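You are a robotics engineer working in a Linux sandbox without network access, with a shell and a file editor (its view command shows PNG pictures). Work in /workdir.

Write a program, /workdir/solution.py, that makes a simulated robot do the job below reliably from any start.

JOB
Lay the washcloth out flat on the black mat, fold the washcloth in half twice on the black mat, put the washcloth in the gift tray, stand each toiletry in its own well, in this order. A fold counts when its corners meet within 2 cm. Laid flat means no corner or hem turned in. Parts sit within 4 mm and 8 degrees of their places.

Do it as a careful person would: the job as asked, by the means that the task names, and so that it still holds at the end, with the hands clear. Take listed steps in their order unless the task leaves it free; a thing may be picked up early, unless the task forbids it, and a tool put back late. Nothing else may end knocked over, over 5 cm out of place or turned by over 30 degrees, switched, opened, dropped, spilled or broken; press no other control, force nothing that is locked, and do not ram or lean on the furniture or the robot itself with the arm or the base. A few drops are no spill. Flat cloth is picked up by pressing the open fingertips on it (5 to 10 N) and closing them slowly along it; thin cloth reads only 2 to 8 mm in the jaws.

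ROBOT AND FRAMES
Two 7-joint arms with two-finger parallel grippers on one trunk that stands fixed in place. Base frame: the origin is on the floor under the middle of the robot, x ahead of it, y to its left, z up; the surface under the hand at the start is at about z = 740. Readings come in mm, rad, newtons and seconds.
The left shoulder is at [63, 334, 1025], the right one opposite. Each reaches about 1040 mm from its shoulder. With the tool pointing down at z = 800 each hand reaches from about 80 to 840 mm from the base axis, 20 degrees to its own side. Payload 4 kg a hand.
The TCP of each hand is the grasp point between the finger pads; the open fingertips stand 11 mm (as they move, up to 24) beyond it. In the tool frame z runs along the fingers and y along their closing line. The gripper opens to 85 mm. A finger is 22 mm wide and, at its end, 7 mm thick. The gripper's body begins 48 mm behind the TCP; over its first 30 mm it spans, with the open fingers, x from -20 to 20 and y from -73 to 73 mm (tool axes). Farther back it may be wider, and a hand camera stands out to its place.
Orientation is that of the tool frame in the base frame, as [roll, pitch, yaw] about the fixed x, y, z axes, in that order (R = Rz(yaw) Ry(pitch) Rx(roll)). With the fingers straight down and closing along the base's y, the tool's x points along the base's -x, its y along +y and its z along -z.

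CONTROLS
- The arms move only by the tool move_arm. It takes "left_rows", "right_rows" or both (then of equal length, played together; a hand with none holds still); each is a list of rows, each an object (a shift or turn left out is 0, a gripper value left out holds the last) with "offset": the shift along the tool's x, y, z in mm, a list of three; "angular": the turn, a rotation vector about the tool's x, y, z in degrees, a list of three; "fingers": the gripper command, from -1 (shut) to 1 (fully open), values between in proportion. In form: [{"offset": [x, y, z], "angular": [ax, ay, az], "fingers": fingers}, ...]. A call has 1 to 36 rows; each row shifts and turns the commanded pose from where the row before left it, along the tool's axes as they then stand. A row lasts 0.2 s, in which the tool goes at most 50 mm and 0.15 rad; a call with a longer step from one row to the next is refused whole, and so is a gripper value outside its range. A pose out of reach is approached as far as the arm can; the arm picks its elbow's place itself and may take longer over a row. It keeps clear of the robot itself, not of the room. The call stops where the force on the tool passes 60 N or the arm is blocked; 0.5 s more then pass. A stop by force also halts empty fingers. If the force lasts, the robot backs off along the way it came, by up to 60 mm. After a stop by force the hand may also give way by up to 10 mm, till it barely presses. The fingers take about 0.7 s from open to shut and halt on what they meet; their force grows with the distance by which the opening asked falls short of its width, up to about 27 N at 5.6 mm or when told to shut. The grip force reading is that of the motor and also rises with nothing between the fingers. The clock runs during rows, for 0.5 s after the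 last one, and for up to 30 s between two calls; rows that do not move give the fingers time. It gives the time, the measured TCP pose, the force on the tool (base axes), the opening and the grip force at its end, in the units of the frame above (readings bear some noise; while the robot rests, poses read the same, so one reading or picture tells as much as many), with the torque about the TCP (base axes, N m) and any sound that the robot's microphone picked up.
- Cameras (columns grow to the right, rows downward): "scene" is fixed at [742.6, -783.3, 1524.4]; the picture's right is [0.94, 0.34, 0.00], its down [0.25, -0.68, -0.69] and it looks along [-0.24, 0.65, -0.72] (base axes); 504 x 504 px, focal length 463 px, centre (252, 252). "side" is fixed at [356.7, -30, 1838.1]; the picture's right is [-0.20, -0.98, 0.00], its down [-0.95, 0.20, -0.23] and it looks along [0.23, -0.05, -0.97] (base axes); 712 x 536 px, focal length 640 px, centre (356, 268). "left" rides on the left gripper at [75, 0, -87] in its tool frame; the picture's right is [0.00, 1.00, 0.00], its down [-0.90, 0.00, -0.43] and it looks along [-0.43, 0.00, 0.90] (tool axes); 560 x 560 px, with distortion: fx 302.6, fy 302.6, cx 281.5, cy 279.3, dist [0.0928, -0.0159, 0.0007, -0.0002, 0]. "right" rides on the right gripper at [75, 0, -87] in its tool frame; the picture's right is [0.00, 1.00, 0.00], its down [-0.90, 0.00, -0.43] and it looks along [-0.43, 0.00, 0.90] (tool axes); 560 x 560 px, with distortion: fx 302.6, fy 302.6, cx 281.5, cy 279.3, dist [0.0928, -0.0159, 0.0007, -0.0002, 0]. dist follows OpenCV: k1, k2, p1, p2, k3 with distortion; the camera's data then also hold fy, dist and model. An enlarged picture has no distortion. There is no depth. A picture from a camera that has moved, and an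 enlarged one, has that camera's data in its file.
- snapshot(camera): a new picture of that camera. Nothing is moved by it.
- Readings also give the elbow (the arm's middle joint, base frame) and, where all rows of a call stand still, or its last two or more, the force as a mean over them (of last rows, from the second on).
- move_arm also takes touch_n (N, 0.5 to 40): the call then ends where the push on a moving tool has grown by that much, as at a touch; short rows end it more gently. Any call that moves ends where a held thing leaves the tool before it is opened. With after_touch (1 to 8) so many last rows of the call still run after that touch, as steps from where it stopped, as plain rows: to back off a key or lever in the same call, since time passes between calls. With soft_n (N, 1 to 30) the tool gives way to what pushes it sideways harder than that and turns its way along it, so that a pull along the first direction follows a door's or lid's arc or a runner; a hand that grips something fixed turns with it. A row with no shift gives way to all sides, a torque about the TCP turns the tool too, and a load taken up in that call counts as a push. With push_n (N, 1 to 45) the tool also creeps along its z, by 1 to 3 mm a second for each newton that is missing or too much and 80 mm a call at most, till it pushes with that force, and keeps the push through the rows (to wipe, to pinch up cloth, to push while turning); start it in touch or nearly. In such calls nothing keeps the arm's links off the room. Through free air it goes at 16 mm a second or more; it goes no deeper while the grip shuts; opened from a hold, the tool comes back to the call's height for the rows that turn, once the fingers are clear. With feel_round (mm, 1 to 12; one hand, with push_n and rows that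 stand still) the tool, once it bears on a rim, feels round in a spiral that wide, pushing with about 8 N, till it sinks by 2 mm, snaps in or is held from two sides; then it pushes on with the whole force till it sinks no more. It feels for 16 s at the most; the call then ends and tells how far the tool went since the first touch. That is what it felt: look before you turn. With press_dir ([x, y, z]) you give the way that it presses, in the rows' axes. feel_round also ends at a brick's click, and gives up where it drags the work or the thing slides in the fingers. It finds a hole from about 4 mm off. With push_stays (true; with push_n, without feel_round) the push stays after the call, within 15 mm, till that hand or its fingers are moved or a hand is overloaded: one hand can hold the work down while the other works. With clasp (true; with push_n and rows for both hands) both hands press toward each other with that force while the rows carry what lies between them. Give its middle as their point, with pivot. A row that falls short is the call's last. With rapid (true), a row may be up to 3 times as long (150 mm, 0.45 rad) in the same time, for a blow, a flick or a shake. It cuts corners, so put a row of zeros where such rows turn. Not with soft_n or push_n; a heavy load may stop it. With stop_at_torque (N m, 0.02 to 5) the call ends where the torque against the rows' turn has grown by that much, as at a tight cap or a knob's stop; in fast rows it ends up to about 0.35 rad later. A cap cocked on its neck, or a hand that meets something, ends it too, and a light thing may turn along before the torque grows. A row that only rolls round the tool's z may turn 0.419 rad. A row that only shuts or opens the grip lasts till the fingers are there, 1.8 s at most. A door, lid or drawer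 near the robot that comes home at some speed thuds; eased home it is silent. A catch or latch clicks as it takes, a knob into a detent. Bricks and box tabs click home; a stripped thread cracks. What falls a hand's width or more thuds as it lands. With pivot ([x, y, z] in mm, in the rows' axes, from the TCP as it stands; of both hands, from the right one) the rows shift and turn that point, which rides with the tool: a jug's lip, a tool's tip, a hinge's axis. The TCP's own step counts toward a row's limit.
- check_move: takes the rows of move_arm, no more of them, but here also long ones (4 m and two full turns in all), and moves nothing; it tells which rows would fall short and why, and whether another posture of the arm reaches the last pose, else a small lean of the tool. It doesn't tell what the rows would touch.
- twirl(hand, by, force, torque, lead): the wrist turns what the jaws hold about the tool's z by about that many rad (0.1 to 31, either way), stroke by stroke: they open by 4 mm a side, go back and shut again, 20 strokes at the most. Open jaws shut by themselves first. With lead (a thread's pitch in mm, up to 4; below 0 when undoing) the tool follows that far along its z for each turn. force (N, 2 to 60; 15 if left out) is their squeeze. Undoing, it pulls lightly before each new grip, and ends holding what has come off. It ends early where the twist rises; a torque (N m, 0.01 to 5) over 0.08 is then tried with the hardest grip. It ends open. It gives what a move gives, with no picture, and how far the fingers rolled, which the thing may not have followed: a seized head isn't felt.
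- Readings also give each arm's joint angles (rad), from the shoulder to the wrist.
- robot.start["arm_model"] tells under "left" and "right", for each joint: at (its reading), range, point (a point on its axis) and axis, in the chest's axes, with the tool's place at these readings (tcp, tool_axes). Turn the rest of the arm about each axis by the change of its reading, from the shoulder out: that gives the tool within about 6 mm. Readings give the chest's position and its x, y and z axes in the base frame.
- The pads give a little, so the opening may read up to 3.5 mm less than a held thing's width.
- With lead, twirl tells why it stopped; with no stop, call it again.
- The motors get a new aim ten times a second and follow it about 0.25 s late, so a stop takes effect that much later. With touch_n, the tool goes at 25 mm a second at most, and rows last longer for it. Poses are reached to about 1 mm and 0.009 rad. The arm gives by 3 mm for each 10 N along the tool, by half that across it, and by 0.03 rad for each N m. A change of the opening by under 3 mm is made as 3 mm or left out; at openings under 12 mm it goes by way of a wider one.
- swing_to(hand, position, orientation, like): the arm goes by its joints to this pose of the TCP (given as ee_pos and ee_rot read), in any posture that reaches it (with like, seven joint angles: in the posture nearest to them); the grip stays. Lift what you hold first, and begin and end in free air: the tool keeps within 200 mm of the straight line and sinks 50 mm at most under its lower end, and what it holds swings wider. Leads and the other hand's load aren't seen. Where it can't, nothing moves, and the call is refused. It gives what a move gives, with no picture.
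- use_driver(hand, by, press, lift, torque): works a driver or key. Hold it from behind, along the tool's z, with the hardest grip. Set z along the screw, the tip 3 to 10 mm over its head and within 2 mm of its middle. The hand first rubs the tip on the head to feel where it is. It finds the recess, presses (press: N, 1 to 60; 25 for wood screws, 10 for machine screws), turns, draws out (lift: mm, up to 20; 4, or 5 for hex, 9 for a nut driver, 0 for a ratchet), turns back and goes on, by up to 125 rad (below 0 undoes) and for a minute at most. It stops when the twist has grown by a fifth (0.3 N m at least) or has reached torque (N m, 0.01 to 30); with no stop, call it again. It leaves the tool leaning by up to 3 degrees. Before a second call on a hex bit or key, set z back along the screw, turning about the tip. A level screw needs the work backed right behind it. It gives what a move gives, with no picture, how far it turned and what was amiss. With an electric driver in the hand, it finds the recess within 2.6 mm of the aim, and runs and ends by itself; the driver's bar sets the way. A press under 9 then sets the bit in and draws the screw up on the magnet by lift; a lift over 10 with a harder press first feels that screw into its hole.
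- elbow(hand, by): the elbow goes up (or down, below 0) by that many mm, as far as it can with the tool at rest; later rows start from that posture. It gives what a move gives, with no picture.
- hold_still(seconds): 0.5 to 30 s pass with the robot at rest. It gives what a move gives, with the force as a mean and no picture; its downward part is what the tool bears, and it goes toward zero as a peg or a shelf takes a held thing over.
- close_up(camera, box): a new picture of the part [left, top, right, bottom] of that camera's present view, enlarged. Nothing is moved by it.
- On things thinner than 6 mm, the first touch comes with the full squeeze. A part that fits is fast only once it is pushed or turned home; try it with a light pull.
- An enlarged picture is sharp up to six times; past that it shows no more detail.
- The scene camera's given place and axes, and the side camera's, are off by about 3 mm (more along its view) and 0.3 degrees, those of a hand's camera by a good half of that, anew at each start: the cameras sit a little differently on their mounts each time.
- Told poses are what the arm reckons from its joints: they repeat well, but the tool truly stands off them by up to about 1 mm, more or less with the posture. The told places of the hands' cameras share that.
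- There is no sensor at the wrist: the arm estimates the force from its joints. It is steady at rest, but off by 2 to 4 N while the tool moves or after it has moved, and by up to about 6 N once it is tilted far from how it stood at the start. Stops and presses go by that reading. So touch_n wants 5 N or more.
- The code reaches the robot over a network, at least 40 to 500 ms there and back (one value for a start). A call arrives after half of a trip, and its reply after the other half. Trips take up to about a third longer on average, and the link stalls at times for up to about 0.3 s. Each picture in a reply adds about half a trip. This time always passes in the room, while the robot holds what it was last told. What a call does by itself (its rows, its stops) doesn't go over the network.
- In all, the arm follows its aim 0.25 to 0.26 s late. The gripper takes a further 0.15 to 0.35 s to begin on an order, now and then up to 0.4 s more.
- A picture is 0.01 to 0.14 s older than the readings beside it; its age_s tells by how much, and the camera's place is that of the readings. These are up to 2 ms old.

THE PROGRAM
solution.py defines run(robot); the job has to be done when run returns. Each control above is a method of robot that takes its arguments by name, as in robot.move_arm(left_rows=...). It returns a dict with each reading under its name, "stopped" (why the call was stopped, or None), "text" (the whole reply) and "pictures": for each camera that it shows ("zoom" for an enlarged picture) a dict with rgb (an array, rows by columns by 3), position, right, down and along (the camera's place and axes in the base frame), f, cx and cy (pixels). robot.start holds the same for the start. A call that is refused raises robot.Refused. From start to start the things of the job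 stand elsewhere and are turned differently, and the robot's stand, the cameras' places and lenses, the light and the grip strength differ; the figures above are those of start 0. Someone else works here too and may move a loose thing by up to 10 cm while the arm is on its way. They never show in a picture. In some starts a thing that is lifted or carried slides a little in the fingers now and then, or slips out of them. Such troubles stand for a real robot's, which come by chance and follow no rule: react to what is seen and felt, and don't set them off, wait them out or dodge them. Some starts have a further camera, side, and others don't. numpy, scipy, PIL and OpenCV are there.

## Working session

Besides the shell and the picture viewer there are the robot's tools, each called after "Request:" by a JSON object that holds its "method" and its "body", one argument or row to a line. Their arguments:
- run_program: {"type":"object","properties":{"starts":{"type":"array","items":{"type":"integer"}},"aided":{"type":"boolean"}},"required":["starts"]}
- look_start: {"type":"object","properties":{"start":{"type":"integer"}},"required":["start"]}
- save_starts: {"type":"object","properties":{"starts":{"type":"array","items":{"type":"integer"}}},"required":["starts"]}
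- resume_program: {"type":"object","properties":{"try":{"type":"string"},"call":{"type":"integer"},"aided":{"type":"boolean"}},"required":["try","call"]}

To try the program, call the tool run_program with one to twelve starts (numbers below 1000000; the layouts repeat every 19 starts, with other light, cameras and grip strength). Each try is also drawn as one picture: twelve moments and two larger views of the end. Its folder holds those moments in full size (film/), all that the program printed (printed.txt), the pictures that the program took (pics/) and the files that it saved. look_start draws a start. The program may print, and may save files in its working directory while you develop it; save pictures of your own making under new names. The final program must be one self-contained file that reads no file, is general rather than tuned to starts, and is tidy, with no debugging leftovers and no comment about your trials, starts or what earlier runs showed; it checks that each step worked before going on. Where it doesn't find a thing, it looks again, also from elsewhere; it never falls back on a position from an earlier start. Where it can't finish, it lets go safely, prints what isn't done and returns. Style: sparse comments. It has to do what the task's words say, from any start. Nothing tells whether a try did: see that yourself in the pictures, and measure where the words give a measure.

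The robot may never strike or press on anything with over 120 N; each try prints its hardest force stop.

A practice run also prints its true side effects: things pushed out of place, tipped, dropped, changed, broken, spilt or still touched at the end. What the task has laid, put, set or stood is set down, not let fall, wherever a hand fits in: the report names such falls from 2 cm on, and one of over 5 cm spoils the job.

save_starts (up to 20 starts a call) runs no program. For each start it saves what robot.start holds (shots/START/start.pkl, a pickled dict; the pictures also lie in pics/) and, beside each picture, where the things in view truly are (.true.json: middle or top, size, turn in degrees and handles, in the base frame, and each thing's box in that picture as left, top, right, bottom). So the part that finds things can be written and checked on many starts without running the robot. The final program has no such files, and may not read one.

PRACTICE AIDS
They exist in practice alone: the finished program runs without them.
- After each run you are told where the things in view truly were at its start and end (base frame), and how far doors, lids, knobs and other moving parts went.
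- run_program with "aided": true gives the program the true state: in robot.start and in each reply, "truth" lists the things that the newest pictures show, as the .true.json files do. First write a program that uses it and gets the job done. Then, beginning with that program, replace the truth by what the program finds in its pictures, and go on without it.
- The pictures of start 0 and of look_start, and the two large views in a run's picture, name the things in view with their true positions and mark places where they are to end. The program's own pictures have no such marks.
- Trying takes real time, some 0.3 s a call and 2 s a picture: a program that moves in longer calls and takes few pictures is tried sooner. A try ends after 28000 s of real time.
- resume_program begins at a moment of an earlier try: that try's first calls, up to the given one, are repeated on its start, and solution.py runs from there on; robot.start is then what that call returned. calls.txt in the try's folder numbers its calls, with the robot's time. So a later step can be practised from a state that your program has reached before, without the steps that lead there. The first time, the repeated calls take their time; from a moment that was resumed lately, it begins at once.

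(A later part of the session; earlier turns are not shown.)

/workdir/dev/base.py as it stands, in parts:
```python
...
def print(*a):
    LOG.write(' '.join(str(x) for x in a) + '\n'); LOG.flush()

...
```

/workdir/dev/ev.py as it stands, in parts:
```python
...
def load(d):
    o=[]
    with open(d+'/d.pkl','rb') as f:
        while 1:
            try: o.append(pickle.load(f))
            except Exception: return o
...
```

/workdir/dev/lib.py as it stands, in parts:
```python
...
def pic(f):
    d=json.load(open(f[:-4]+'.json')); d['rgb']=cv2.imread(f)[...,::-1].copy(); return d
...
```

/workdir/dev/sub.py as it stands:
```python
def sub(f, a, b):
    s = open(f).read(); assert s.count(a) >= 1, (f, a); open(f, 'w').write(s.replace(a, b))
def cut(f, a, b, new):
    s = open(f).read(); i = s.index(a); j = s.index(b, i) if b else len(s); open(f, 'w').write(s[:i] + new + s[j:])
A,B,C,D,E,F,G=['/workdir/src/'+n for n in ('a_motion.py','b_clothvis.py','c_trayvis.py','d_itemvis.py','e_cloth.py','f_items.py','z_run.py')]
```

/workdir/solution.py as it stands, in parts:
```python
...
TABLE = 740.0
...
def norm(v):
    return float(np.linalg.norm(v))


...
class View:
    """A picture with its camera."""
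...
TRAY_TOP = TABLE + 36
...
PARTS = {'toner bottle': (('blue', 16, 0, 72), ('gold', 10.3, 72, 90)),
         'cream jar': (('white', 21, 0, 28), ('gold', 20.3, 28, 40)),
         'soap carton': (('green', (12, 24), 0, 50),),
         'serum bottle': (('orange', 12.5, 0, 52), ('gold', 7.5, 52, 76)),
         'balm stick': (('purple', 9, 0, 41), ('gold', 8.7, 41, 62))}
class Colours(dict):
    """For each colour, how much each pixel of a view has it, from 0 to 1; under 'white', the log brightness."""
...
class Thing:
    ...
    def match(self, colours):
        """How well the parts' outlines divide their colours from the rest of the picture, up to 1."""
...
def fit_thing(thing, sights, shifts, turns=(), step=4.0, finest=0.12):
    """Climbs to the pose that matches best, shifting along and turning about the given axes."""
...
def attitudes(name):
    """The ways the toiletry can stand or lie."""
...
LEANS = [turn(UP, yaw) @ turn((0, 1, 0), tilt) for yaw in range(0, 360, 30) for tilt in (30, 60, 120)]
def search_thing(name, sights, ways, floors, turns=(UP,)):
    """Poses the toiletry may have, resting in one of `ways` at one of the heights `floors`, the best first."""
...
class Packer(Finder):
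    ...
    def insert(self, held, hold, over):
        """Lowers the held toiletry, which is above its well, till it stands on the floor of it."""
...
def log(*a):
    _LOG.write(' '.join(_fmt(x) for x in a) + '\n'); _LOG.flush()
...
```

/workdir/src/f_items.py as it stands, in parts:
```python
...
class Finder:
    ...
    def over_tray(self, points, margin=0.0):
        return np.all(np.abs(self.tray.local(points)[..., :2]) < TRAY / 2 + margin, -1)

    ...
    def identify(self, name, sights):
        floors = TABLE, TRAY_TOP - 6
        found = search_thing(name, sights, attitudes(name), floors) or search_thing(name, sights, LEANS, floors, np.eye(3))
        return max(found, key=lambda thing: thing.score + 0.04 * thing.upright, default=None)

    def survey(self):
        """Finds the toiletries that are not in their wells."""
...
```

View /workdir/dev/v.png

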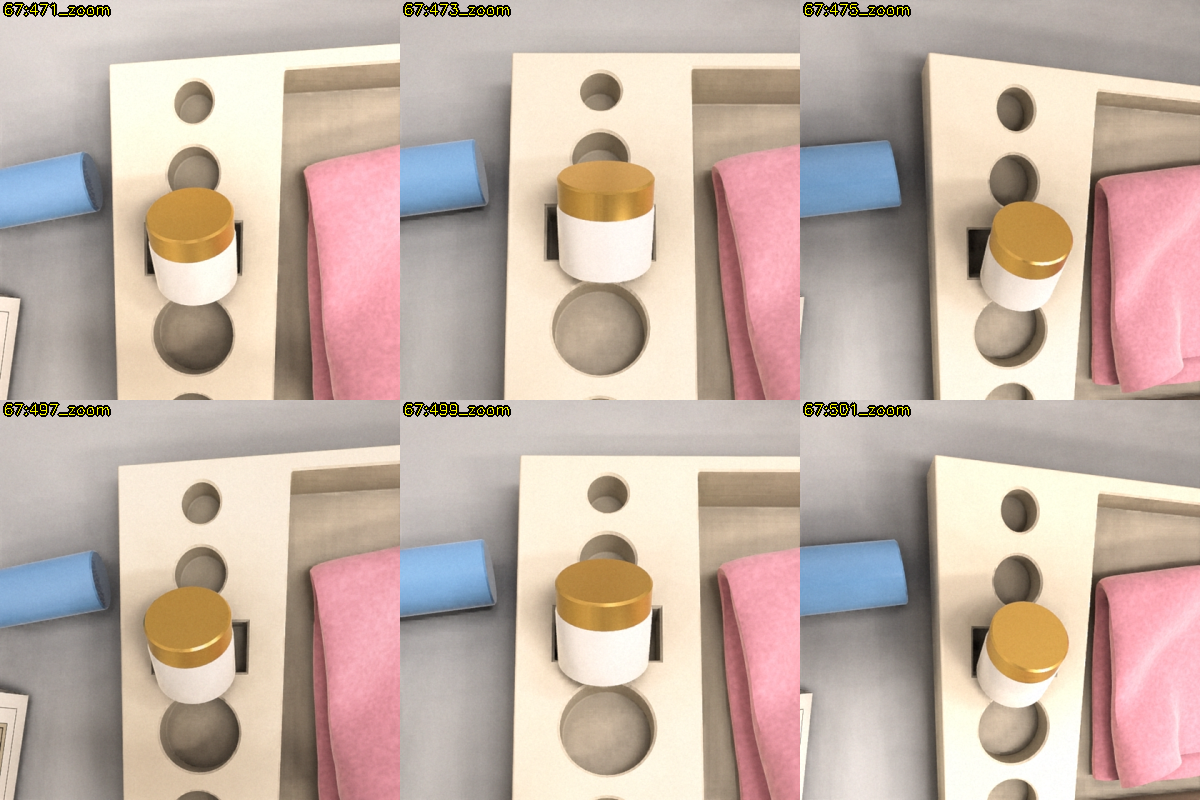

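```bash
cd /workdir; cat dev/t_cal.py | head -30; cat > dev/t_jar.py <<'E'
import sys,time,os,pickle,subprocess,json; os.chdir('/tmp'); sys.path.insert(0,'/workdir'); sys.path.insert(0,'/workdir/dev')
from solution import *
import solution as S
from lib import pic
import glob,re
from multiprocessing import Pool
def recs(d):
    f=open(d+'/d.pkl','rb'); o={}
    while 1:
        try: r=pickle.load(f)
        except Exception: return o
        if r['kind']=='view': o[r['n']]=r
def files(d):
    calls=[l.split() for l in open(d+'/calls.txt')]
    shots=[int(c[0]) for c in calls if c[3] in('snapshot','close_up')]
    pics=[p for p in sorted(glob.glob(d+'/pics/*.png'),key=lambda p:int(os.path.basename(p).split('_')[0])) if int(os.path.basename(p).split('_')[0])]
    return dict(zip(shots[-len(pics):],pics))
def cases():
    out=[]
    for d in sorted(glob.glob('/workdir/runs/03[0124]_start*')+glob.glob('/workdir/runs/02[78]_start*')):
        try: L=open(d+'/log.txt').read().split('\n'); R=recs(d); Fs=files(d)
        except Exception: continue
        for i,l in enumerate(L):
            if l.startswith('RESULT inspect') and 'err' in l:
                ns=[int(x.split()[0][1:]) for x in L[max(0,i-14):i] if re.match(r'#\d+ close',x)][-3:]
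                name=[n for n in PARTS if n[:4]==l.split()[2]][0]
                if len(ns)==3 and all(n in R and n in Fs for n in ns):
                    t=[t for t in R[ns[-1]]['truth'] if t['name']==name][0]
                    out.append((d,name,[(R[n],Fs[n]) for n in ns],t,l))
    return out
def sights(c):
    o=[]
    for r,f in c[2]:
        v=View(pic(f)); v.origin,v.axes=r['origin'],r['axes']; o.append(Colours(v,r['cast']))
    return o
def one(c):
    d,name,_,t,l=c; s=sights(c); floors=TABLE,TRAY_TOP-6
    def desc(f):
        if not f: return '-'
        b=max(f,key=lambda t:t.score); b=fit_thing(fit_thing(b,s,np.eye(3),b.R.T),s,np.eye(3),b.R.T,2)
        return 'tilt %3d sc %.2f q %.2f err %.1f'%(np.degrees(np.arccos(b.R[2,2])),b.score,b.quality,norm(b.middle-t['centre']))
    t0=time.time(); a=desc(search_thing(name,s,attitudes(name),floors)); t1=time.time(); b=desc(search_thing(name,s,LEANS,floors,np.eye(3)))
    return '%s %s true %3d z %d | %s | %s | %.0f %.0f'%(d[-11:],name[:4],t['tilt'],t['centre'][2],a,b,t1-t0,time.time()-t1)
if __name__=='__main__':
    C=cases(); print(len(C))
    C=[c for c in C if 8<c[3]['tilt']<82 or 98<c[3]['tilt'] or c[3]['foot_top_z'][0]>744]; print(len(C))
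    for r in Pool(2).imap(one,C): print(r,flush=True)
E
timeout 560 python3 dev/t_jar.py
```

```text
import sys,pickle,time; sys.path.insert(0,'/workdir/dev')
from lib import *
g=load_src('a','b','c'); globals().update({k:v for k,v in g.items() if not k.startswith('__')})
np.set_printoptions(precision=2,suppress=True,linewidth=200)
g['log']=lambda *a: print(*[round(x,2) if isinstance(x,float) else x for x in a]) if a[0]=='MOUNT' or len(sys.argv)>1 else None
E=[[] for _ in Tray.EDGES]
for s in (0,4,8,9,12,17):
    d=f'/workdir/runs/015_start{s}'; D=pickle.load(open(d+'/d.pkl','rb'))
    fs=[f for f in sorted(glob.glob(d+'/pics/*.png')) if '000_' not in f]
    T=[t for t in D[0]['truth'] if t['name']=='gift tray' and 'centre' in t][0]['centre']; print('==',s,T)
    v0=View(pic(fs[0])); q,Q=D[0]['pose']
    for mode in ('told','rigid'):
        S=[]
        for k in (1,2,3):
            v=View(pic(fs[k])); p,R=D[k]['pose']
            if mode=='rigid': v.origin=p+R@Q.T@(v0.origin-q); v.axes=v0.axes@Q@R.T
            t0=time.time(); tr=search_tray(v,Tray(T[0]+30,T[1]-50,0),130)
            P=(tr.edges()[0]-p)@R; c=(v.origin-p)@R; X=c+(P-c)*((11-c[2])/(P[:,2:]-c[2]))
            shown=((X[:,0]>14)|(abs(X[:,1])<39))&(X[:,0]>-60)
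            tr=fit_tray(v,tr,shown); S.append((v,tr,shown))
        e=mount_error(S)
    for v,tr,shown in S:
        v=v.adjusted(e); tr=fit_tray(v,tr,shown); i,px,_=trace_tray(v,tr,shown,2.5)
        for a,b in zip(i,edge_errors(v,tr,i,px)): E[a].append(b)
    D[0]['e']=e; pickle.dump(D,open(f'/workdir/dev/d{s}.pkl','wb'))
P,N=Tray.EDGES,Tray.NORMALS; m=np.array([np.median(e) if e else np.nan for e in E])
for n,(y,size) in WELLS.items():
    k=(P[:,2]<776)&(abs(P[:,1]-y)<=np.min(size)+.1)&~np.isnan(m)
    print(n,np.linalg.lstsq(np.c_[N[k,:2],-np.ones(k.sum())],m[k],rcond=None)[0])
for ax,val in ((0,135),(0,48),(1,105),(1,-105),(1,97),(1,-97)):
316
53
027_start10 soap true  90 z 788 | tilt  90 sc 0.94 q 0.97 err 1.7 | tilt  90 sc 0.94 q 0.97 err 1.7 | 1 2
027_start10 seru true  90 z 788 | tilt  88 sc 0.68 q 0.75 err 1.7 | tilt  88 sc 0.68 q 0.75 err 1.7 | 2 4
027_start10 seru true  90 z 788 | tilt  88 sc 0.67 q 0.74 err 1.1 | tilt  87 sc 0.67 q 0.74 err 1.1 | 2 3
027_start12 tone true  90 z 792 | tilt  90 sc 0.78 q 0.87 err 0.6 | tilt  90 sc 0.78 q 0.87 err 0.6 | 2 5
/027_start5 crea true   0 z 796 | tilt   0 sc 0.52 q 0.92 err 2.3 | tilt   0 sc 0.52 q 0.92 err 2.3 | 3 4
/027_start7 tone true  90 z 782 | tilt  90 sc 0.69 q 0.55 err 0.6 | tilt  90 sc 0.69 q 0.54 err 0.5 | 2 4
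/027_start7 crea true   0 z 778 | tilt 179 sc 0.52 q 0.36 err 26.2 | tilt 179 sc 0.52 q 0.36 err 26.3 | 3 4
/027_start7 tone true  90 z 782 | tilt  91 sc 0.69 q 0.64 err 0.9 | tilt  91 sc 0.69 q 0.64 err 0.8 | 2 4
/028_start1 seru true  90 z 788 | tilt  90 sc 0.69 q 0.73 err 1.2 | tilt  90 sc 0.69 q 0.73 err 1.3 | 2 4
028_start15 seru true 100 z 755 | tilt 100 sc 0.78 q 0.76 err 1.3 | tilt 100 sc 0.78 q 0.75 err 1.4 | 2 3
028_start16 tone true   0 z 821 | tilt   0 sc 0.62 q 0.71 err 2.0 | tilt   0 sc 0.62 q 0.71 err 2.0 | 2 4
028_start16 balm true  45 z 767 | tilt  45 sc 0.74 q 0.91 err 2.0 | tilt  45 sc 0.74 q 0.91 err 2.0 | 2 3
/028_start2 seru true  90 z 788 | tilt  87 sc 0.74 q 0.84 err 0.8 | tilt  88 sc 0.74 q 0.83 err 0.7 | 2 4
032_start51 tone true   0 z 803 | tilt   1 sc 0.50 q 0.60 err 4.2 | tilt   3 sc 0.50 q 0.59 err 5.6 | 2 4
032_start51 crea true   0 z 778 | tilt   4 sc 0.51 q 0.93 err 5.6 | tilt   4 sc 0.51 q 0.93 err 5.4 | 3 5
032_start51 tone true   0 z 803 | tilt   2 sc 0.50 q 0.59 err 4.6 | tilt   5 sc 0.48 q 0.54 err 1.7 | 2 3
032_start51 soap true   0 z 783 | tilt   1 sc 0.67 q 0.79 err 5.8 | tilt  20 sc 0.55 q 0.74 err 10.5 | 1 2
032_start51 tone true   0 z 803 | tilt   2 sc 0.46 q 0.57 err 4.0 | tilt   5 sc 0.46 q 0.54 err 2.1 | 2 3
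032_start51 seru true   0 z 796 | tilt   1 sc 0.57 q 0.72 err 3.5 | tilt   1 sc 0.57 q 0.72 err 3.5 | 2 4
032_start51 tone true   0 z 803 | tilt   2 sc 0.47 q 0.58 err 3.3 | tilt   4 sc 0.44 q 0.53 err 9.9 | 2 3
032_start51 seru true   0 z 796 | tilt   1 sc 0.58 q 0.73 err 3.6 | tilt   1 sc 0.58 q 0.74 err 3.6 | 2 4
032_start51 tone true   0 z 803 | tilt   1 sc 0.46 q 0.60 err 4.4 | tilt   2 sc 0.47 q 0.59 err 5.2 | 2 3
032_start51 crea true   0 z 778 | tilt   3 sc 0.51 q 0.94 err 5.2 | tilt   3 sc 0.52 q 0.94 err 4.8 | 3 5
032_start51 tone true   0 z 803 | tilt   2 sc 0.47 q 0.60 err 3.5 | tilt   1 sc 0.47 q 0.60 err 3.5 | 2 4
032_start51 soap true   0 z 783 | tilt   0 sc 0.69 q 0.88 err 4.1 | tilt  37 sc 0.48 q 0.65 err 5.7 | 1 1
032_start51 tone true   0 z 803 | tilt   2 sc 0.47 q 0.61 err 4.5 | tilt   2 sc 0.47 q 0.60 err 5.3 | 2 4
032_start51 soap true   0 z 783 | tilt   0 sc 0.57 q 0.80 err 13.7 | tilt 142 sc 0.48 q 0.66 err 5.3 | 1 2
032_start51 tone true   0 z 803 | tilt   2 sc 0.46 q 0.59 err 3.4 | tilt   4 sc 0.44 q 0.55 err 7.8 | 2 3
032_start51 crea true   0 z 778 | tilt   3 sc 0.52 q 0.93 err 4.2 | tilt   3 sc 0.52 q 0.93 err 4.3 | 2 4
032_start51 tone true   0 z 803 | tilt   2 sc 0.46 q 0.60 err 3.5 | tilt   5 sc 0.44 q 0.57 err 6.6 | 2 3
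032_start51 soap true   0 z 801 | tilt   2 sc 0.87 q 0.95 err 4.5 | tilt   2 sc 0.87 q 0.95 err 4.4 | 1 2
032_start51 tone true   0 z 803 | tilt   2 sc 0.49 q 0.62 err 4.0 | tilt   2 sc 0.49 q 0.62 err 3.9 | 2 4
032_start51 soap true   0 z 783 | tilt   2 sc 0.68 q 0.87 err 4.5 | tilt  36 sc 0.49 q 0.66 err 5.3 | 1 2
032_start51 tone true   0 z 803 | tilt   1 sc 0.52 q 0.62 err 4.0 | tilt   2 sc 0.52 q 0.61 err 4.9 | 2 3
032_start51 crea true   0 z 778 | tilt   3 sc 0.52 q 0.92 err 4.4 | tilt   4 sc 0.52 q 0.91 err 3.9 | 3 5
034_start64 seru true  70 z 793 | tilt  69 sc 0.64 q 0.63 err 1.1 | tilt  69 sc 0.64 q 0.63 err 1.2 | 2 3
034_start66 crea true   0 z 796 | tilt   0 sc 0.55 q 0.96 err 0.4 | tilt 178 sc 0.53 q 0.49 err 28.0 | 2 4
034_start67 crea true  45 z 791 | tilt   5 sc 0.28 q 0.65 err 15.2 | tilt  45 sc 0.46 q 0.76 err 1.5 | 2 3
034_start67 crea true  37 z 791 | tilt   4 sc 0.34 q 0.73 err 10.4 | tilt  37 sc 0.49 q 0.81 err 1.0 | 3 4
034_start69 balm true  90 z 785 | tilt  89 sc 0.75 q 0.87 err 1.7 | tilt  89 sc 0.75 q 0.86 err 1.7 | 2 4
034_start69 seru true  60 z 769 | tilt  59 sc 0.73 q 0.71 err 1.3 | tilt  59 sc 0.73 q 0.71 err 1.3 | 3 3
034_start70 crea true  37 z 791 | tilt   5 sc 0.41 q 0.86 err 8.6 | tilt  36 sc 0.55 q 0.92 err 1.6 | 3 4
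034_start71 tone true   0 z 821 | tilt   0 sc 0.73 q 0.81 err 1.3 | tilt   0 sc 0.73 q 0.81 err 1.3 | 2 3
034_start71 balm true 145 z 770 | - | tilt 146 sc 0.62 q 0.60 err 1.2 | 1 3
034_start72 crea true   0 z 796 | tilt   0 sc 0.52 q 0.95 err 1.1 | tilt 173 sc 0.52 q 0.33 err 26.1 | 3 4
034_start72 soap true  90 z 788 | tilt  90 sc 0.95 q 0.98 err 1.8 | tilt  90 sc 0.95 q 0.98 err 1.8 | 1 2
034_start73 tone true  90 z 792 | tilt  89 sc 0.73 q 0.88 err 2.0 | tilt  89 sc 0.73 q 0.88 err 2.0 | 2 4
034_start73 soap true  74 z 787 | tilt 106 sc 0.95 q 0.98 err 1.6 | tilt  73 sc 0.95 q 0.98 err 1.6 | 1 2
034_start74 tone true  90 z 792 | tilt  90 sc 0.69 q 0.81 err 1.8 | tilt  89 sc 0.69 q 0.75 err 1.5 | 2 4
034_start74 soap true 109 z 788 | tilt 106 sc 0.89 q 0.94 err 3.0 | tilt  73 sc 0.89 q 0.94 err 2.9 | 1 2
034_start74 seru true  90 z 788 | tilt  89 sc 0.67 q 0.81 err 1.7 | tilt  89 sc 0.67 q 0.81 err 1.8 | 2 3
034_start74 seru true  90 z 788 | tilt  89 sc 0.69 q 0.81 err 2.0 | tilt  89 sc 0.69 q 0.82 err 2.0 | 2 5
034_start74 seru true  90 z 788 | tilt  90 sc 0.71 q 0.83 err 1.4 | tilt  90 sc 0.71 q 0.83 err 1.3 | 2 4
```

```bash
cd /workdir/dev; python3 - <<'E'
from sub import *
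sub(F,'''        found = search_thing(name, sights, attitudes(name), floors) or search_thing(name, sights, LEANS, floors, np.eye(3))
''','''        found = search_thing(name, sights, attitudes(name), floors)
        if not found or self.over_tray(found[0].middle):
            found += search_thing(name, sights, LEANS, floors, np.eye(3))
''')
E
cd ..; cat src/e_cloth.py
```

```text
# ---------------------------------------------------------------- handling the cloth

JAWS = 55.0
BITE = 49.0
SPAN = CLOTH - 46
SAFE_Z = TABLE + 170
FOLD_TOLERANCE = 20.0


class Pinch:
    """A hold on the cloth. The inner finger lands on `spot`, and `way` leads from the outer finger to it.

    With no layers given, both fingers land on the cloth, either side of the spot, and take a tuck of its top.
    """

    def __init__(self, hand, spot, way, sign, jaws=JAWS, layers=1):
        self.hand, self.way, self.sign, self.jaws, self.layers = hand, way, sign, jaws, layers
        self.step, self.steepest = {0: (0, 0), 1: (2, 20), 2: (8, 20), 4: (17, 20)}[layers]
        self.spot = at(spot, MAT_TOP + self.step + 1)
        leans = {deg: lean(self.tool(way), toward(way + 90), deg) for deg in range(-36, 37, 4)}
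        eases = {}
        for deg, self.R in leans.items():
            eases[deg] = min(0.1, ease(hand, *self.above(0)), ease(hand, *self.above(90, jaws))) - abs(deg) / 300
        best = max(eases, key=eases.get)
        self.R, self.ease = leans[best], eases[best]
        self.mark, self.spot = self.spot, self.spot + toward(way + 90) * np.clip(best / 2.5, -7, 7)

    def tool(self, way):
        return down(way + 90 * self.sign)

    def twist(self):
        """Roughly how far the wrist's last joint is from the middle of its range."""
        return wrap(heading(self.R[:, 0]) - heading(self.spot - shoulder(self.hand)))

    def above(self, height, opening=None):
        """The pose, raised by `height`, with the inner fingertip on the cloth and the outer one on the mat."""
        opening = 6.0 * self.layers if opening is None else opening
        R = lean(self.R, toward(self.way), min(self.steepest, 57 * self.step / (opening + 7)))
        back = self.sign * R[:, 1] * opening / 2 if self.layers else 0
        return tcp(self.spot + UP * height - back, R, opening), R

    def closing(self):
        openings = np.arange(self.jaws - 4, max(14, 5 * self.layers), -4)
        poses = [(*self.above(0, w), w) for w in openings] + [(*self.above(0, openings[-1] - 8), 0)] * 3
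        return rows_of(self.above(0, self.jaws), poses)

    def pose(self, tip, way, slope=0.0, slope_way=0.0):
        return within_reach(self.hand, tip, lean(self.tool(way), toward(slope_way), slope))


def pinches_at(hand, spot, way, jaws=JAWS, layers=1):
    """The pinch with the hand either way round, the easier first."""
    both = [Pinch(hand, spot, way, sign, jaws, layers) for sign in (1, -1)]
    return sorted(both, key=lambda g: abs(g.twist()) / 3000 - g.ease)


def corner_pinches(hand, corner):
    return pinches_at(hand, corner.point + corner.inward * BITE, heading(corner.inward))


class Cloth:
    """Looks at the washcloth, takes hold of it and lays it out flat."""

    def __init__(self, rig, finder):
        self.rig, self.finder = rig, finder
        self.mat = None

    def spot(self, x, y, z=0.0):
        return self.mat.spot(x, y, CLOTH_TOP + z)

    def berth(self, x, y, z):
        """A spot relative to where on the mat the flat cloth is easiest to reach."""
        return self.spot(x + np.clip((630 - self.mat.centre[0]) / 3, -3, 15), y - 14, z)

    def on_mat(self, points, margin):
        return np.all(np.abs(self.mat.local(points)[..., :2]) < MAT / 2 - margin)

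    def parked(self, hand):
        y = self.mat.centre[1]
        p = vec(470, max(y + 300, 420) if hand == 'left' else y - 380, TABLE + 230)
        yaw = max(range(-180, 180, 15), key=lambda a: min(0.1, ease(hand, p, down(a)))
                  - abs(self.rig.roll_to(hand, p, down(a))) / 50)
        return p, down(yaw)

    def park(self, hand):
        if norm(self.rig.pose(hand)[0] - self.parked(hand)[0]) > 15:
            self.rig.rise([hand], SAFE_Z)
            self.rig.travel({hand: self.parked(hand)}, OPEN)

    def find_mat(self):
        rig = self.rig
        rig.rise(HANDS, SAFE_Z)
        for x, y in ((510, 160), (450, 300), (600, 0), (450, -150)):
            self.mat = Mat(x, y, 0)
            for _ in range(3):
                rig.travel({'left': rig.vantage('left', self.spot(0, 0), self.spot(-40, 0, 555)),
                            'right': self.parked('right')}, OPEN)
                box = mat_box(rig.snap('left'))
                log('MAT', box)  # DEV
                if box is None or box[1].min() < 150:
                    break
                self.mat = Mat(*box[0][:2], box[2])
                if np.abs(np.sort(box[1]) - MAT).max() < 14:
                    return self.calibrate()
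        raise Trouble('the mat was not found')

    def calibrate(self):
        def sight(view):
            points = self.mat.edges()[0]
            shown, cloth = self.rig.unhidden('left', view, points), pink_mask(view)
            if cloth is not None:
                shown &= view.sample(cv2.dilate(np.uint8(cloth), None, iterations=6), points[None])[0] == 0
            mat = fit_site(view, self.mat, shown, 10)
            self.mat = mat or self.mat
            return mat, shown

        self.rig.calibrate('left', [self.rig.vantage('left', self.spot(0, 0), self.spot(0, 0, height), [self.mat.yaw + yaw])
                                    for yaw, height in ((90, 420), (0, 300), (-90, 420))], sight)

    def view(self, hand, target, half=215.0):
        """A picture from above of all within `half` of the target."""
        rig = self.rig
        eye = target + UP * max(250, 2.05 * half + 30)
        goals = {hand: rig.vantage(hand, target, eye, self.mat.yaw + vec(0, 90, -90, 180))}
        if not self.holds(OTHER[hand]):
            goals[OTHER[hand]] = self.parked(OTHER[hand])
        rig.rise(goals, SAFE_Z)
        rig.travel(goals, OPEN)
        return rig.zoom(hand, square(target, half, self.mat.yaw))

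    def find(self):
        """A hand that sees the whole cloth, its view, and the cloth's outline."""
        for hand, x, y in (('left', 0, 0), ('right', -40, -300), ('left', 0, 250), ('right', 0, -600)):
            target = self.spot(x, y)
            for _ in range(3):
                view = self.view(hand, target)
                outline = cloth_outline(view, CLOTH_TOP)
                if outline is None or area(outline) < 4000:
                    break
                if view.inside(view.project(outline), 4).all():
                    return hand, view, outline
                target = box_round(outline)[0]
        raise Trouble('the washcloth was not found')

    def corners(self, hand, first, target, half=215.0):
        """Takes a second picture beside the first, to tell corners lying on the mat from folds."""
        p, R = self.rig.pose(hand)
        swings = [turn(toward(angle + 90), 14) for angle in (0, 180, 90 * SIDE[hand])]
        poses = [(target + swing @ (p - target), swing @ R) for swing in swings]
        self.rig.travel({hand: max(poses, key=lambda pose: min(0.1, ease(hand, *pose)) - pose[0][0] / 1e4)})
        found = lying_corners([first, self.rig.zoom(hand, square(target, half, self.mat.yaw))], CLOTH_TOP)
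        log_corners(self.rig, found)  # DEV
        return [corner for corner in found if corner.score > 15]

    def room(self, g):
        """How far the open hand stays from the tray in taking this pinch."""
        return clearance(self.finder.tray.edges()[0], g.above(0, g.jaws), g.jaws).min()

    def holds(self, hand):
        return 1.0 < self.rig.width(hand) < 29

    def pinch(self, pinches, outline, slack=30.0):
        """Presses the open fingertips down and sweeps the outer one up to the inner one."""
        rig = self.rig
        hands = [g.hand for g in pinches]
        if not rig.travel({g.hand: g.above(90, g.jaws) for g in pinches}, pinches[0].jaws):
            raise Trouble('the cloth is out of reach')
        for g in pinches:
            distances = np.linalg.norm((outline - g.spot + toward(g.way) * g.jaws * 0.9 * bool(g.layers))[:, :2], axis=1)
            edge = outline[np.argmin(distances)]
            view = rig.zoom(g.hand, square(edge, 60, g.way))
            now = cloth_outline(view, edge[2])
            if now is None or np.linalg.norm(now - edge, axis=1).min() > slack:
                raise Trouble('the cloth is no longer where it was seen')
        rig.move({g.hand: [g.above(45 if g.layers else 70, g.jaws)] for g in pinches}, 25)
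        rig.move({g.hand: [g.above(5, g.jaws)] for g in pinches}, touch_n=6)
        for _ in range(4):
            rig.call('move_arm', **{hand + '_rows': [{}] * 4 for hand in hands}, push_n=7)
            if all(rig.force(hand)[2] > 3 for hand in hands):
                break
        rig.call('move_arm', **{g.hand + '_rows': g.closing() for g in pinches}, push_n=7)
        rig.move({hand: [(rig.pose(hand)[0] + UP * 14, rig.pose(hand)[1])] for hand in hands}, 7)
        if not all(map(self.holds, hands)):
            raise Trouble('the fingers missed the cloth')

    def carry(self, paths, step=15.0):
        """Moves the holding hands through their poses, and checks that the cloth came along."""
        self.rig.move(paths, step)
        if not all(map(self.holds, paths)):
            raise Trouble('the cloth slipped out of the fingers')
        if any(norm(self.rig.pose(hand)[0] - path[-1][0]) > 45 for hand, path in paths.items()):
            raise Trouble('the arm could not carry the cloth there')

    def release(self, ways, opening=30.0, away=60.0):
        """Opens the hands and draws each out of the cloth in its given direction."""
        rig = self.rig
        rig.fingers(ways, opening)
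        rig.move({hand: [within_reach(hand, rig.tip(hand) + toward(way) * away + UP * z, rig.pose(hand)[1]) for z in (2, 90)]
                  for hand, way in ways.items()}, 15)

    def let_down(self):
        """Lays whatever is held on the mat and lets go."""
        rig = self.rig
        held = list(filter(self.holds, HANDS))
        if held:
            x, y, z = self.mat.local(np.mean([rig.tip(hand) for hand in held], 0))
            shift = self.spot(*np.clip((x, y), -110, 110)) - self.spot(x, y)
            if z > TABLE + 50:
                rig.move({hand: [within_reach(hand, at(rig.tip(hand) + shift, level), rig.pose(hand)[1])
                                 for level in (max(z, TABLE + 80), TABLE + 50)] for hand in held}, 15)
        rig.fingers(HANDS, JAWS)
        rig.rise(HANDS, SAFE_Z)

    def edge_pose(self, g, hang_way, span, x, z, swing):
        """One hand's pose in holding an edge stretched across the mat; `swing` turns it toward the robot."""
        side = SIDE[g.hand]
        return g.pose(self.berth(x, side * span / 2, z), hang_way + 45 * side * swing,
                      35, self.mat.yaw - side * (90 - 45 * swing))

    def pair(self, options, hanging=True):
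        """The best of the options for both hands: its merit, the pinches, and their `way` once the cloth hangs."""
        best = []
        for pinches in itertools.product(*options):
            across = heading(pinches[0].spot - pinches[1].spot)
            body = sum(np.sin(np.radians(g.way - across)) * len(choices) ** 2 for g, choices in zip(pinches, options))
            way = self.mat.yaw + 180 * (body > 0)
            merit = (sum(g.ease - abs(self.rig.roll_to(g.hand, *g.above(0))) / 100 for g in pinches)
                     - any(self.room(g) < 1 and not self.holds(g.hand) for g in pinches)
                     + min(0, gap(*(g.above(0, g.jaws) for g in pinches)) - 20) / 60)
            if hanging:
                merit += min(min(0.15, ease(g.hand, *self.edge_pose(g, way, SPAN, *place)))
                             for g in pinches for place in ((120, 200, 0), (-105, 0, 1)))
                merit -= sum(max(0, abs(g.twist() + wrap(way - g.way)) - 130) for g in pinches) / 30
            best.append((merit, pinches, way))
        log('PAIR', *[b[0] for b in best], gap(*(g.above(0, g.jaws) for g in max(best, key=lambda b: b[0])[1])))  # DEV
        return max(best, key=lambda choice: choice[0])

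    def spread(self, pinches, way, span):
        """Lifts the cloth by two neighbouring corners, draws it just taut and trails it onto the mat."""
        rig = self.rig

        def edge(width, *places):
            return {g.hand: [self.edge_pose(g, way, width, *place) for place in places] for g in pinches}

        left, right = map(rig.tip, HANDS)
        centre, across = (left + right) / 2, left - right
        top, slack = self.berth(60, 0, CLOTH + 10), span - 30
        paths = {}
        for g in pinches:
            side, path = SIDE[g.hand], []
            for s, rise in ((0, 0.5), (0.25, 0.8), (0.5, 1), (0.75, 1)):
                angle = heading(across) + s * wrap(self.mat.yaw + 90 - heading(across))
                reach = min(slack, norm(across) * (1 - rise) + slack * rise) / 2
                tip = at(centre + (top - centre) * s, CLOTH_TOP + (CLOTH + 10) * rise) + toward(angle) * side * reach
                path.append(g.pose(tip, g.way + s * wrap(way - g.way), 35 * s, angle + 90 + 90 * side))
            paths[g.hand] = path + [self.edge_pose(g, way, slack, 60, CLOTH + 10, 0)]
        self.carry(paths, 30)
        rig.move(edge(span, (60, CLOTH + 10, 0)), 1.5, touch_n=9)
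        if rig.state['stopped']:
            span = max(slack, norm(rig.tip('left') - rig.tip('right')) - 3)
        log('RESULT taut', int(span), int(slack + 30), rig.force('left'))  # DEV
        self.carry(edge(span, (175, CLOTH - 15, 0)), 30)
        self.carry(edge(span, (150, 220, 0), (20, 115, 0.4), (-77, 22, 1), (-105, 10, 1)), 22)
        self.release({hand: self.mat.yaw + 135 * SIDE[hand] for hand in HANDS})

    def trail(self, g):
        """Lifts the held cloth till it hangs free, and draws it out across the mat."""
        rig, hand = self.rig, g.hand
        way = 225 if hand == 'left' else 45
        self.carry({hand: [within_reach(hand, at(rig.tip(hand), TABLE + 410), rig.pose(hand)[1])]}, 20)
        R = max((g.tool(self.mat.yaw + way + a) for a in (0, 180)), key=lambda R: R[:, 0] @ (self.spot(0, 0) - shoulder(hand)))
        poses = [within_reach(hand, self.spot(*toward(way)[:2] * along, z), R) for along, z in ((-130, 400), (-130, 300), (160, 25))]
        rig.travel({hand: poses[0]})
        self.carry({hand: poses[1:]}, 22)
        self.release({hand: self.mat.yaw + way}, JAWS, 30)

    def shake_out(self, outline, spot):
        """Takes the cloth by a tuck of its top layer, so that its folds fall open."""
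        hand = 'left' if self.mat.local(spot)[1] > -MAT[1] / 2 else 'right'
        g = max((pinches_at(hand, spot, heading(middle(outline) - spot) + a, 45, 0)[0] for a in (90, 45, 135, 0)),
                key=lambda g: min(3, self.room(g)))
        self.park(OTHER[hand])
        self.pinch([g], outline)
        self.trail(g)

    def draw_out(self, outline, g):
        """Draws one corner out of the heap, and spreads the cloth if the next corner shows at the end of its edge."""
        hand, other = g.hand, OTHER[g.hand]
        self.park(other)
        self.pinch([g], outline)
        g.spot = self.spot(*np.clip(self.mat.local(g.spot - toward(g.way) * 135)[:2], (-230, -270), (180, 230)))
        self.carry({hand: [g.pose(g.mark + UP * 60, g.way), g.pose(g.spot + UP * 70, g.way)]}, 22)
        target = g.spot + toward(g.way) * 210
        view = self.view(other, target, 170)
        for second in self.corners(other, view, target, 170):
            if (195 < norm(second.point - g.spot) < CLOTH and second.score > 30 and max(second.lengths) > 150
                    and second.sides[np.argmax(second.lengths)] @ unit(g.spot - second.point) > 0.9):
                merit, pinches, way = self.pair([[g] if h == hand else corner_pinches(h, second) for h in HANDS])
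                if merit > -0.5:
                    self.pinch([pinches[HANDS.index(other)]], cloth_outline(view, CLOTH_TOP))
                    return self.spread(pinches, way, SPAN)
        log('RESULT no neighbour')  # DEV
        self.park(other)
        self.trail(g)

    def open_out(self, hand, view, outline, attempt, misses):
        """Does the most promising of the moves that open the cloth further; after a miss, the next kind."""
        if self.on_mat(middle(outline), 40) and not looks_folded(outline) and misses % 3 < 2:
            corners = self.corners(hand, view, box_round(outline)[0])
            plans = []
            for worth, *ends in side_pairs(outline, corners + blunt_corners(outline, corners))[:5]:
                ends.sort(key=lambda c: -c.point[1])
                merit, pinches, way = self.pair([corner_pinches(h, c) for h, c in zip(HANDS, ends)])
                span = SPAN if worth > 100 else min(SPAN, norm(pinches[0].mark - pinches[1].mark) + 20)
                if merit > -0.5 and (worth > 100 or attempt % 4 or not corners):
                    plans.append((worth + 60 * merit, pinches, way, span))
            if plans and misses % 3 == 0:
                _, pinches, way, span = max(plans, key=lambda plan: plan[0])
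                log('RESULT plan %d span %d' % (_, span))  # DEV
                self.pinch(pinches, outline)
                return self.spread(pinches, way, span)
            for corner in corners:
                g = corner_pinches('left' if corner.inward[1] < 0 else 'right', corner)[0]
                if self.room(g) > 1:
                    return self.draw_out(outline, g)
        self.shake_out(outline, well_inside(outline, self.mat.yaw + 135 + 100 * (attempt // 2)))

    def stroke(self, strokes, height):
        """Draws the cloth along under the shut fingertips; `strokes` gives each hand's spot and shift."""
        rig, paths = self.rig, {}
        for hand, (spot, shift) in strokes.items():
            tip = at(spot, height)
            R = max((down(self.mat.yaw + a * SIDE[hand]) for a in (0, 90, 180, 270)[:5 - len(strokes)]),
                    key=lambda R: 9 * min(0, ease(hand, *within_reach(hand, tip, R))) - abs(rig.roll_to(hand, tip, R)))
            paths[hand] = [within_reach(hand, tip + move, R) for move in (UP * 70, UP * 15, 0, shift, shift, shift + UP * 12)]
        if rig.travel({hand: path[0] for hand, path in paths.items()}, 0):
            rig.move({hand: path[1:2] for hand, path in paths.items()}, 20)
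            rig.move({hand: path[2:] for hand, path in paths.items()}, 4, touch_n=14)
        rig.rise(strokes, SAFE_Z)

    def brush(self, outline):
        """Brushes the near hem open, just above the cloth, from the inside out."""
        frame = Site(0, 0, box_round(outline)[2])
        x, y, _ = frame.local(outline).T
        hem = x.max() - CLOTH
        strokes = {}
        for hand, side in SIDE.items():
            edge = side * (side * y[x < hem + 120]).max()
            strokes[hand] = frame.spot(hem + 105, edge - side * 32, 0), frame.spot(-110, side * 18, 0)
        self.stroke(strokes, MAT_TOP + 7)

    def lay_flat(self):
        """Returns the outline and the corners of the cloth once it lies flat on the mat."""
        misses = 0
        for attempt in range(24):
            hand, view, outline = self.find()
            flat_result(self.rig, 'round%d' % attempt); cv2.imwrite('round_%03d.jpg' % _N[0], view.rgb[..., ::-1])  # DEV
            if not flat_corners(outline) and area(outline) > 0.78 * CLOTH ** 2 and self.on_mat(outline, 1):
                self.brush(outline)
                hand, view, outline = self.find()
                flat_result(self.rig, 'brushed'); cv2.imwrite('round_%03d.jpg' % _N[0], view.rgb[..., ::-1])  # DEV
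            corners = flat_corners(outline)
            if corners and self.on_mat(outline, 1):
                yaw = box_round(outline)[2]
                self.stroke({h: (c.point + c.inward * 23, toward(yaw + 122 * SIDE[h]) * 22)
                             for h, c in zip(HANDS, corners[1:3])}, MAT_TOP + 2)
                hand, view, outline = self.find()
                corners = flat_corners(outline)
                flat_result(self.rig, 'smooth')  # DEV
                if corners and self.on_mat(outline, -5):
                    return outline, corners
            try:
                self.open_out(hand, view, outline, attempt, misses)
                misses = 0
            except Trouble as trouble:
                log('TROUBLE', trouble)  # DEV
                misses += 1
                self.let_down()
        raise Trouble('the washcloth could not be laid flat')


class Folder(Cloth):
    """Folds the flat washcloth twice and puts it in the tray."""

    # The second fold pushes the inner sheet out to the left at one end; leading it a little evens that out.
    LEADS = (5.0, 13.0)

    def outline(self, hand, target, half):
        outline = cloth_outline(self.view(hand, target, half), target[2])
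        if outline is None or not looks_folded(outline):
            raise Trouble('the washcloth does not lie neatly folded')
        return outline

    def layers(self, hand, near, way):
        """Looks down on stacked corners; gives the top one, the corner of a square round them all, and the outline."""
        view = self.view(hand, near - toward(way) * 15, 85)
        outline = cloth_outline(view, near[2] - 3)
        if outline is None:
            raise Trouble('the cloth is no longer where it was seen')
        outer = at(outer_corner(outline, way), near[2])
        top = top_corner(view, outer, way)
        log_layers(self.rig, view, top, outer, way)  # DEV
        return outer if top is None else top, outer, outline

    def first_fold(self, outline, corners):
        """Takes the two far corners over to the near ones."""
        yaw = box_round(outline)[2]
        ahead, left = toward(yaw), toward(yaw + 90)
        options = []
        for hand, corner in zip(HANDS, corners[::3]):
            spot = corner.point - ahead * BITE - left * SIDE[hand] * 24
            slants = [pinches_at(hand, spot, yaw + 180 + slant) for slant in (0, -8, 8, -16, 16, -24, 24)]
            options.append(max(slants, key=lambda both: min(both[0].ease, -0.05)))
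        pinches = self.pair(options, False)[1]
        self.pinch(pinches, outline, 12)
        paths = {}
        for g, corner, lead in zip(pinches, corners[1:3], self.LEADS):
            span = at(corner.point + ahead * (BITE + 4) + left * (lead - SIDE[g.hand] * 24) - g.mark, 0)
            paths[g.hand] = [g.pose(g.spot + span * s + UP * z, g.way, slope, yaw) for s, z, slope in (
                (0.12, 42, -8), (0.3, 72, -8), (0.5, 85, 0), (0.7, 74, 10), (0.88, 48, 25), (1, 16, 35))]
        self.carry(paths)
        self.release({hand: yaw + 180 for hand in HANDS})

    def true_up(self, bottom, ahead, way, lead):
        """Strokes a top corner of the doubled cloth onto the one below it."""
        bottom = at(bottom, MAT_TOP + 15)
        for strokes in range(4):
            top, outer, outline = self.layers('left', bottom, way)
            if (bottom - outer) @ ahead > 8:
                top = at(jutting_tip(outline, outer, toward(way) - ahead * 1.5), bottom[2])
            miss = bottom + lead - top
            stack(self.rig, 'f1up %d %d' % tuple(miss[:2]), heading(ahead))  # DEV
            if not 4 < norm(miss) < 45 or strokes == 3:
                break
            # Pushing would raise a ruck, so a corner that went too far is pulled back from near the crease.
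            spot = top - toward(way) * 28 + ahead * 65 * (miss @ ahead > 6)
            self.stroke({'left': (spot, miss + unit(miss))}, MAT_TOP + 9 - 0.7 * strokes)
        if norm(top - bottom) > FOLD_TOLERANCE:
            raise Trouble('the corners of the first fold do not meet')

    def second_fold(self, left_end, right_end):
        """Takes the right end of the doubled cloth over to its left end, given its lower corners."""
        left = unit(left_end - right_end)
        way = heading(left)
        outline = self.outline('left', at((left_end + right_end) / 2 + toward(way - 90) * CLOTH / 4, MAT_TOP + 10), 180)
        stack(self.rig, 'f1', way - 90)  # DEV
        edge = outline[np.argmin(np.linalg.norm(outline - right_end - toward(way - 90) * 60, axis=1))]
        g = pinches_at('left', edge + left * 52, way, 60, 2)[0]
        self.pinch([g], outline, 12)
        span = left * ((left_end + right_end - 2 * g.mark) @ left + 13.5) + toward(way - 90) * 2
        self.carry({'left': [g.pose(g.spot + span * s + UP * z, way, slope, way + 180) for s, z, slope in (
            (0.12, 38, -20), (0.3, 62, -10), (0.5, 74, 0), (0.7, 68, 15), (0.88, 48, 28), (1, 22, 35))]})
        self.release({'left': way}, 40, 75)

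    def stacked(self, hand, outline):
        """The top corner of the twice folded cloth, then the tips of the layers that show below it."""
        way = box_round(outline)[2] + 135
        top, outer, edge = self.layers(hand, outer_corner(outline, way) + UP * 9, way)
        return np.array([top] + [jutting_tip(edge, outer, toward(way + a)) for a in (-28, 0, 28)])

    def fold(self):
        """Lays the cloth flat and folds it twice; returns its outline and how far apart its corners lie."""
        outline, corners = self.lay_flat()
        order_corners(self.rig)  # DEV
        ends = [corner.point for corner in corners[1:3]]
        left = unit(ends[0] - ends[1])
        yaw = heading(left) - 90
        self.first_fold(outline, corners)
        stack(self.rig, 'f1raw', yaw)  # DEV
        for end, way, lead in zip(ends, (135, 225), self.LEADS):
            self.true_up(end, toward(yaw), yaw + way, left * lead)
        self.second_fold(*ends)
        for strokes in range(4):
            outline = self.outline('left', at(ends[0] + toward(yaw - 45) * 100, MAT_TOP + 14), 120)
            tips = self.stacked('left', outline)
            juts = (tips - ends[0]) @ left
            miss = toward(yaw) * 0.8 * (4 - (tips[0] - ends[0]) @ toward(yaw)) + left * 0.65 * (5 - juts[0] - juts.max())
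            stack(self.rig, 'f2 left seen %d jut %d lag %d' % (extent(*tips, ends[0]), juts[0], juts.max()), yaw)  # DEV
            if not 4.5 < norm(miss) < 35 or strokes == 3:
                return outline, extent(*tips, ends[0])
            log('RESULT stroke', miss[:2])  # DEV
            self.stroke({'left': (tips[0] - toward(yaw + 135) * 32, miss)}, MAT_TOP + 16)

    def put_in(self, outline):
        """Takes the folded cloth by its last crease and trails it over the rim into the tray."""
        rig, finder = self.rig, self.finder
        centre, sides, yaw = box_round(outline)
        back = sides[1] / 2 - 44
        self.park('left')
        finder.find_tray()
        g = pinches_at('right', centre - toward(yaw + 90) * back - toward(yaw) * 10, yaw + 90, 56, 4)[0]
        self.pinch([g], outline, 12)
        stack(self.rig, 'pinched', yaw)  # DEV

        def over(y, z, tilt):
            tray = finder.tray
            return g.pose(tray.spot(COMPARTMENT - 6, y - back + 4, TRAY_FLOOR + z), tray.yaw + 90, tilt, tray.yaw + 90)

        lifts = [g.pose(g.spot + toward(g.way) * y + UP * z, g.way, tilt, g.way) for y, z, tilt in ((-5, 28, -3.3), (-30, 48, -15))]
        self.carry({'right': lifts + [over(190, 64, -15), over(100, 62, -15)]}, 12)
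        rig.travel({'left': rig.vantage('left', finder.tray.spot(40, 0, TRAY_TOP), finder.tray.spot(130, 400, TABLE + 430), [90])})
        finder.follow_tray(rig.snap('left'))
        self.carry({'right': [over(40, 56, -15), over(5, 42, -11.5), over(0, 26, -8)]}, 10)
        rig.fingers(['right'], 36)
        rig.go('right', rig.pose('right')[0] + UP * 50 - finder.tray.R[:, 1] * 12, step=8)

    def check_in_tray(self):
        """Returns how far apart the corners of the cloth in the tray are."""
        view = self.view('right', self.finder.tray.spot(COMPARTMENT / 2, 0, TRAY_TOP), 160)
        self.finder.follow_tray(view)
        outline = cloth_outline(view, TRAY_FLOOR + 14)
        if outline is None or not looks_folded(outline) or np.any(
                np.abs(self.finder.tray.local(outline)[:, :2] - (COMPARTMENT, 0)) > (90, 99)):
            raise Trouble('the washcloth does not lie folded in the tray')
        yaw = box_round(outline)[2]
        ahead, left, tips = toward(yaw), toward(yaw + 90), self.stacked('right', outline)
        # The bottom corner may be hidden, but it lies a known length from each crease.
        jut = 2 * (tips[0] - outer_corner(outline, yaw + 225)) @ left - (CLOTH - 14)
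        lag = (outer_corner(outline, yaw + 45) - tips[0]) @ ahead - (CLOTH / 2 - 5)
        stack(self.rig, 'f2 right seen %d jut %d lag %d' % (extent(*tips, tips[0] - left * jut + ahead * lag), jut, lag), yaw)  # DEV
        return extent(*tips, tips[0] - left * jut + ahead * lag)

    def pack(self):
        """Does the cloth's part of the job, afresh where the folds come out badly; True if the corners meet."""
        for tries_left in reversed(range(5)):
            try:
                outline, spread = self.fold()
                if spread < FOLD_TOLERANCE - 1 or not tries_left:
                    self.put_in(outline)
                    spread = self.check_in_tray()
                    if spread < FOLD_TOLERANCE - tries_left / 2 or not tries_left:
                        return spread < FOLD_TOLERANCE
            except Trouble as trouble:
                log('TROUBLE', trouble)  # DEV
                self.let_down()
                if not tries_left:
                    raise
```

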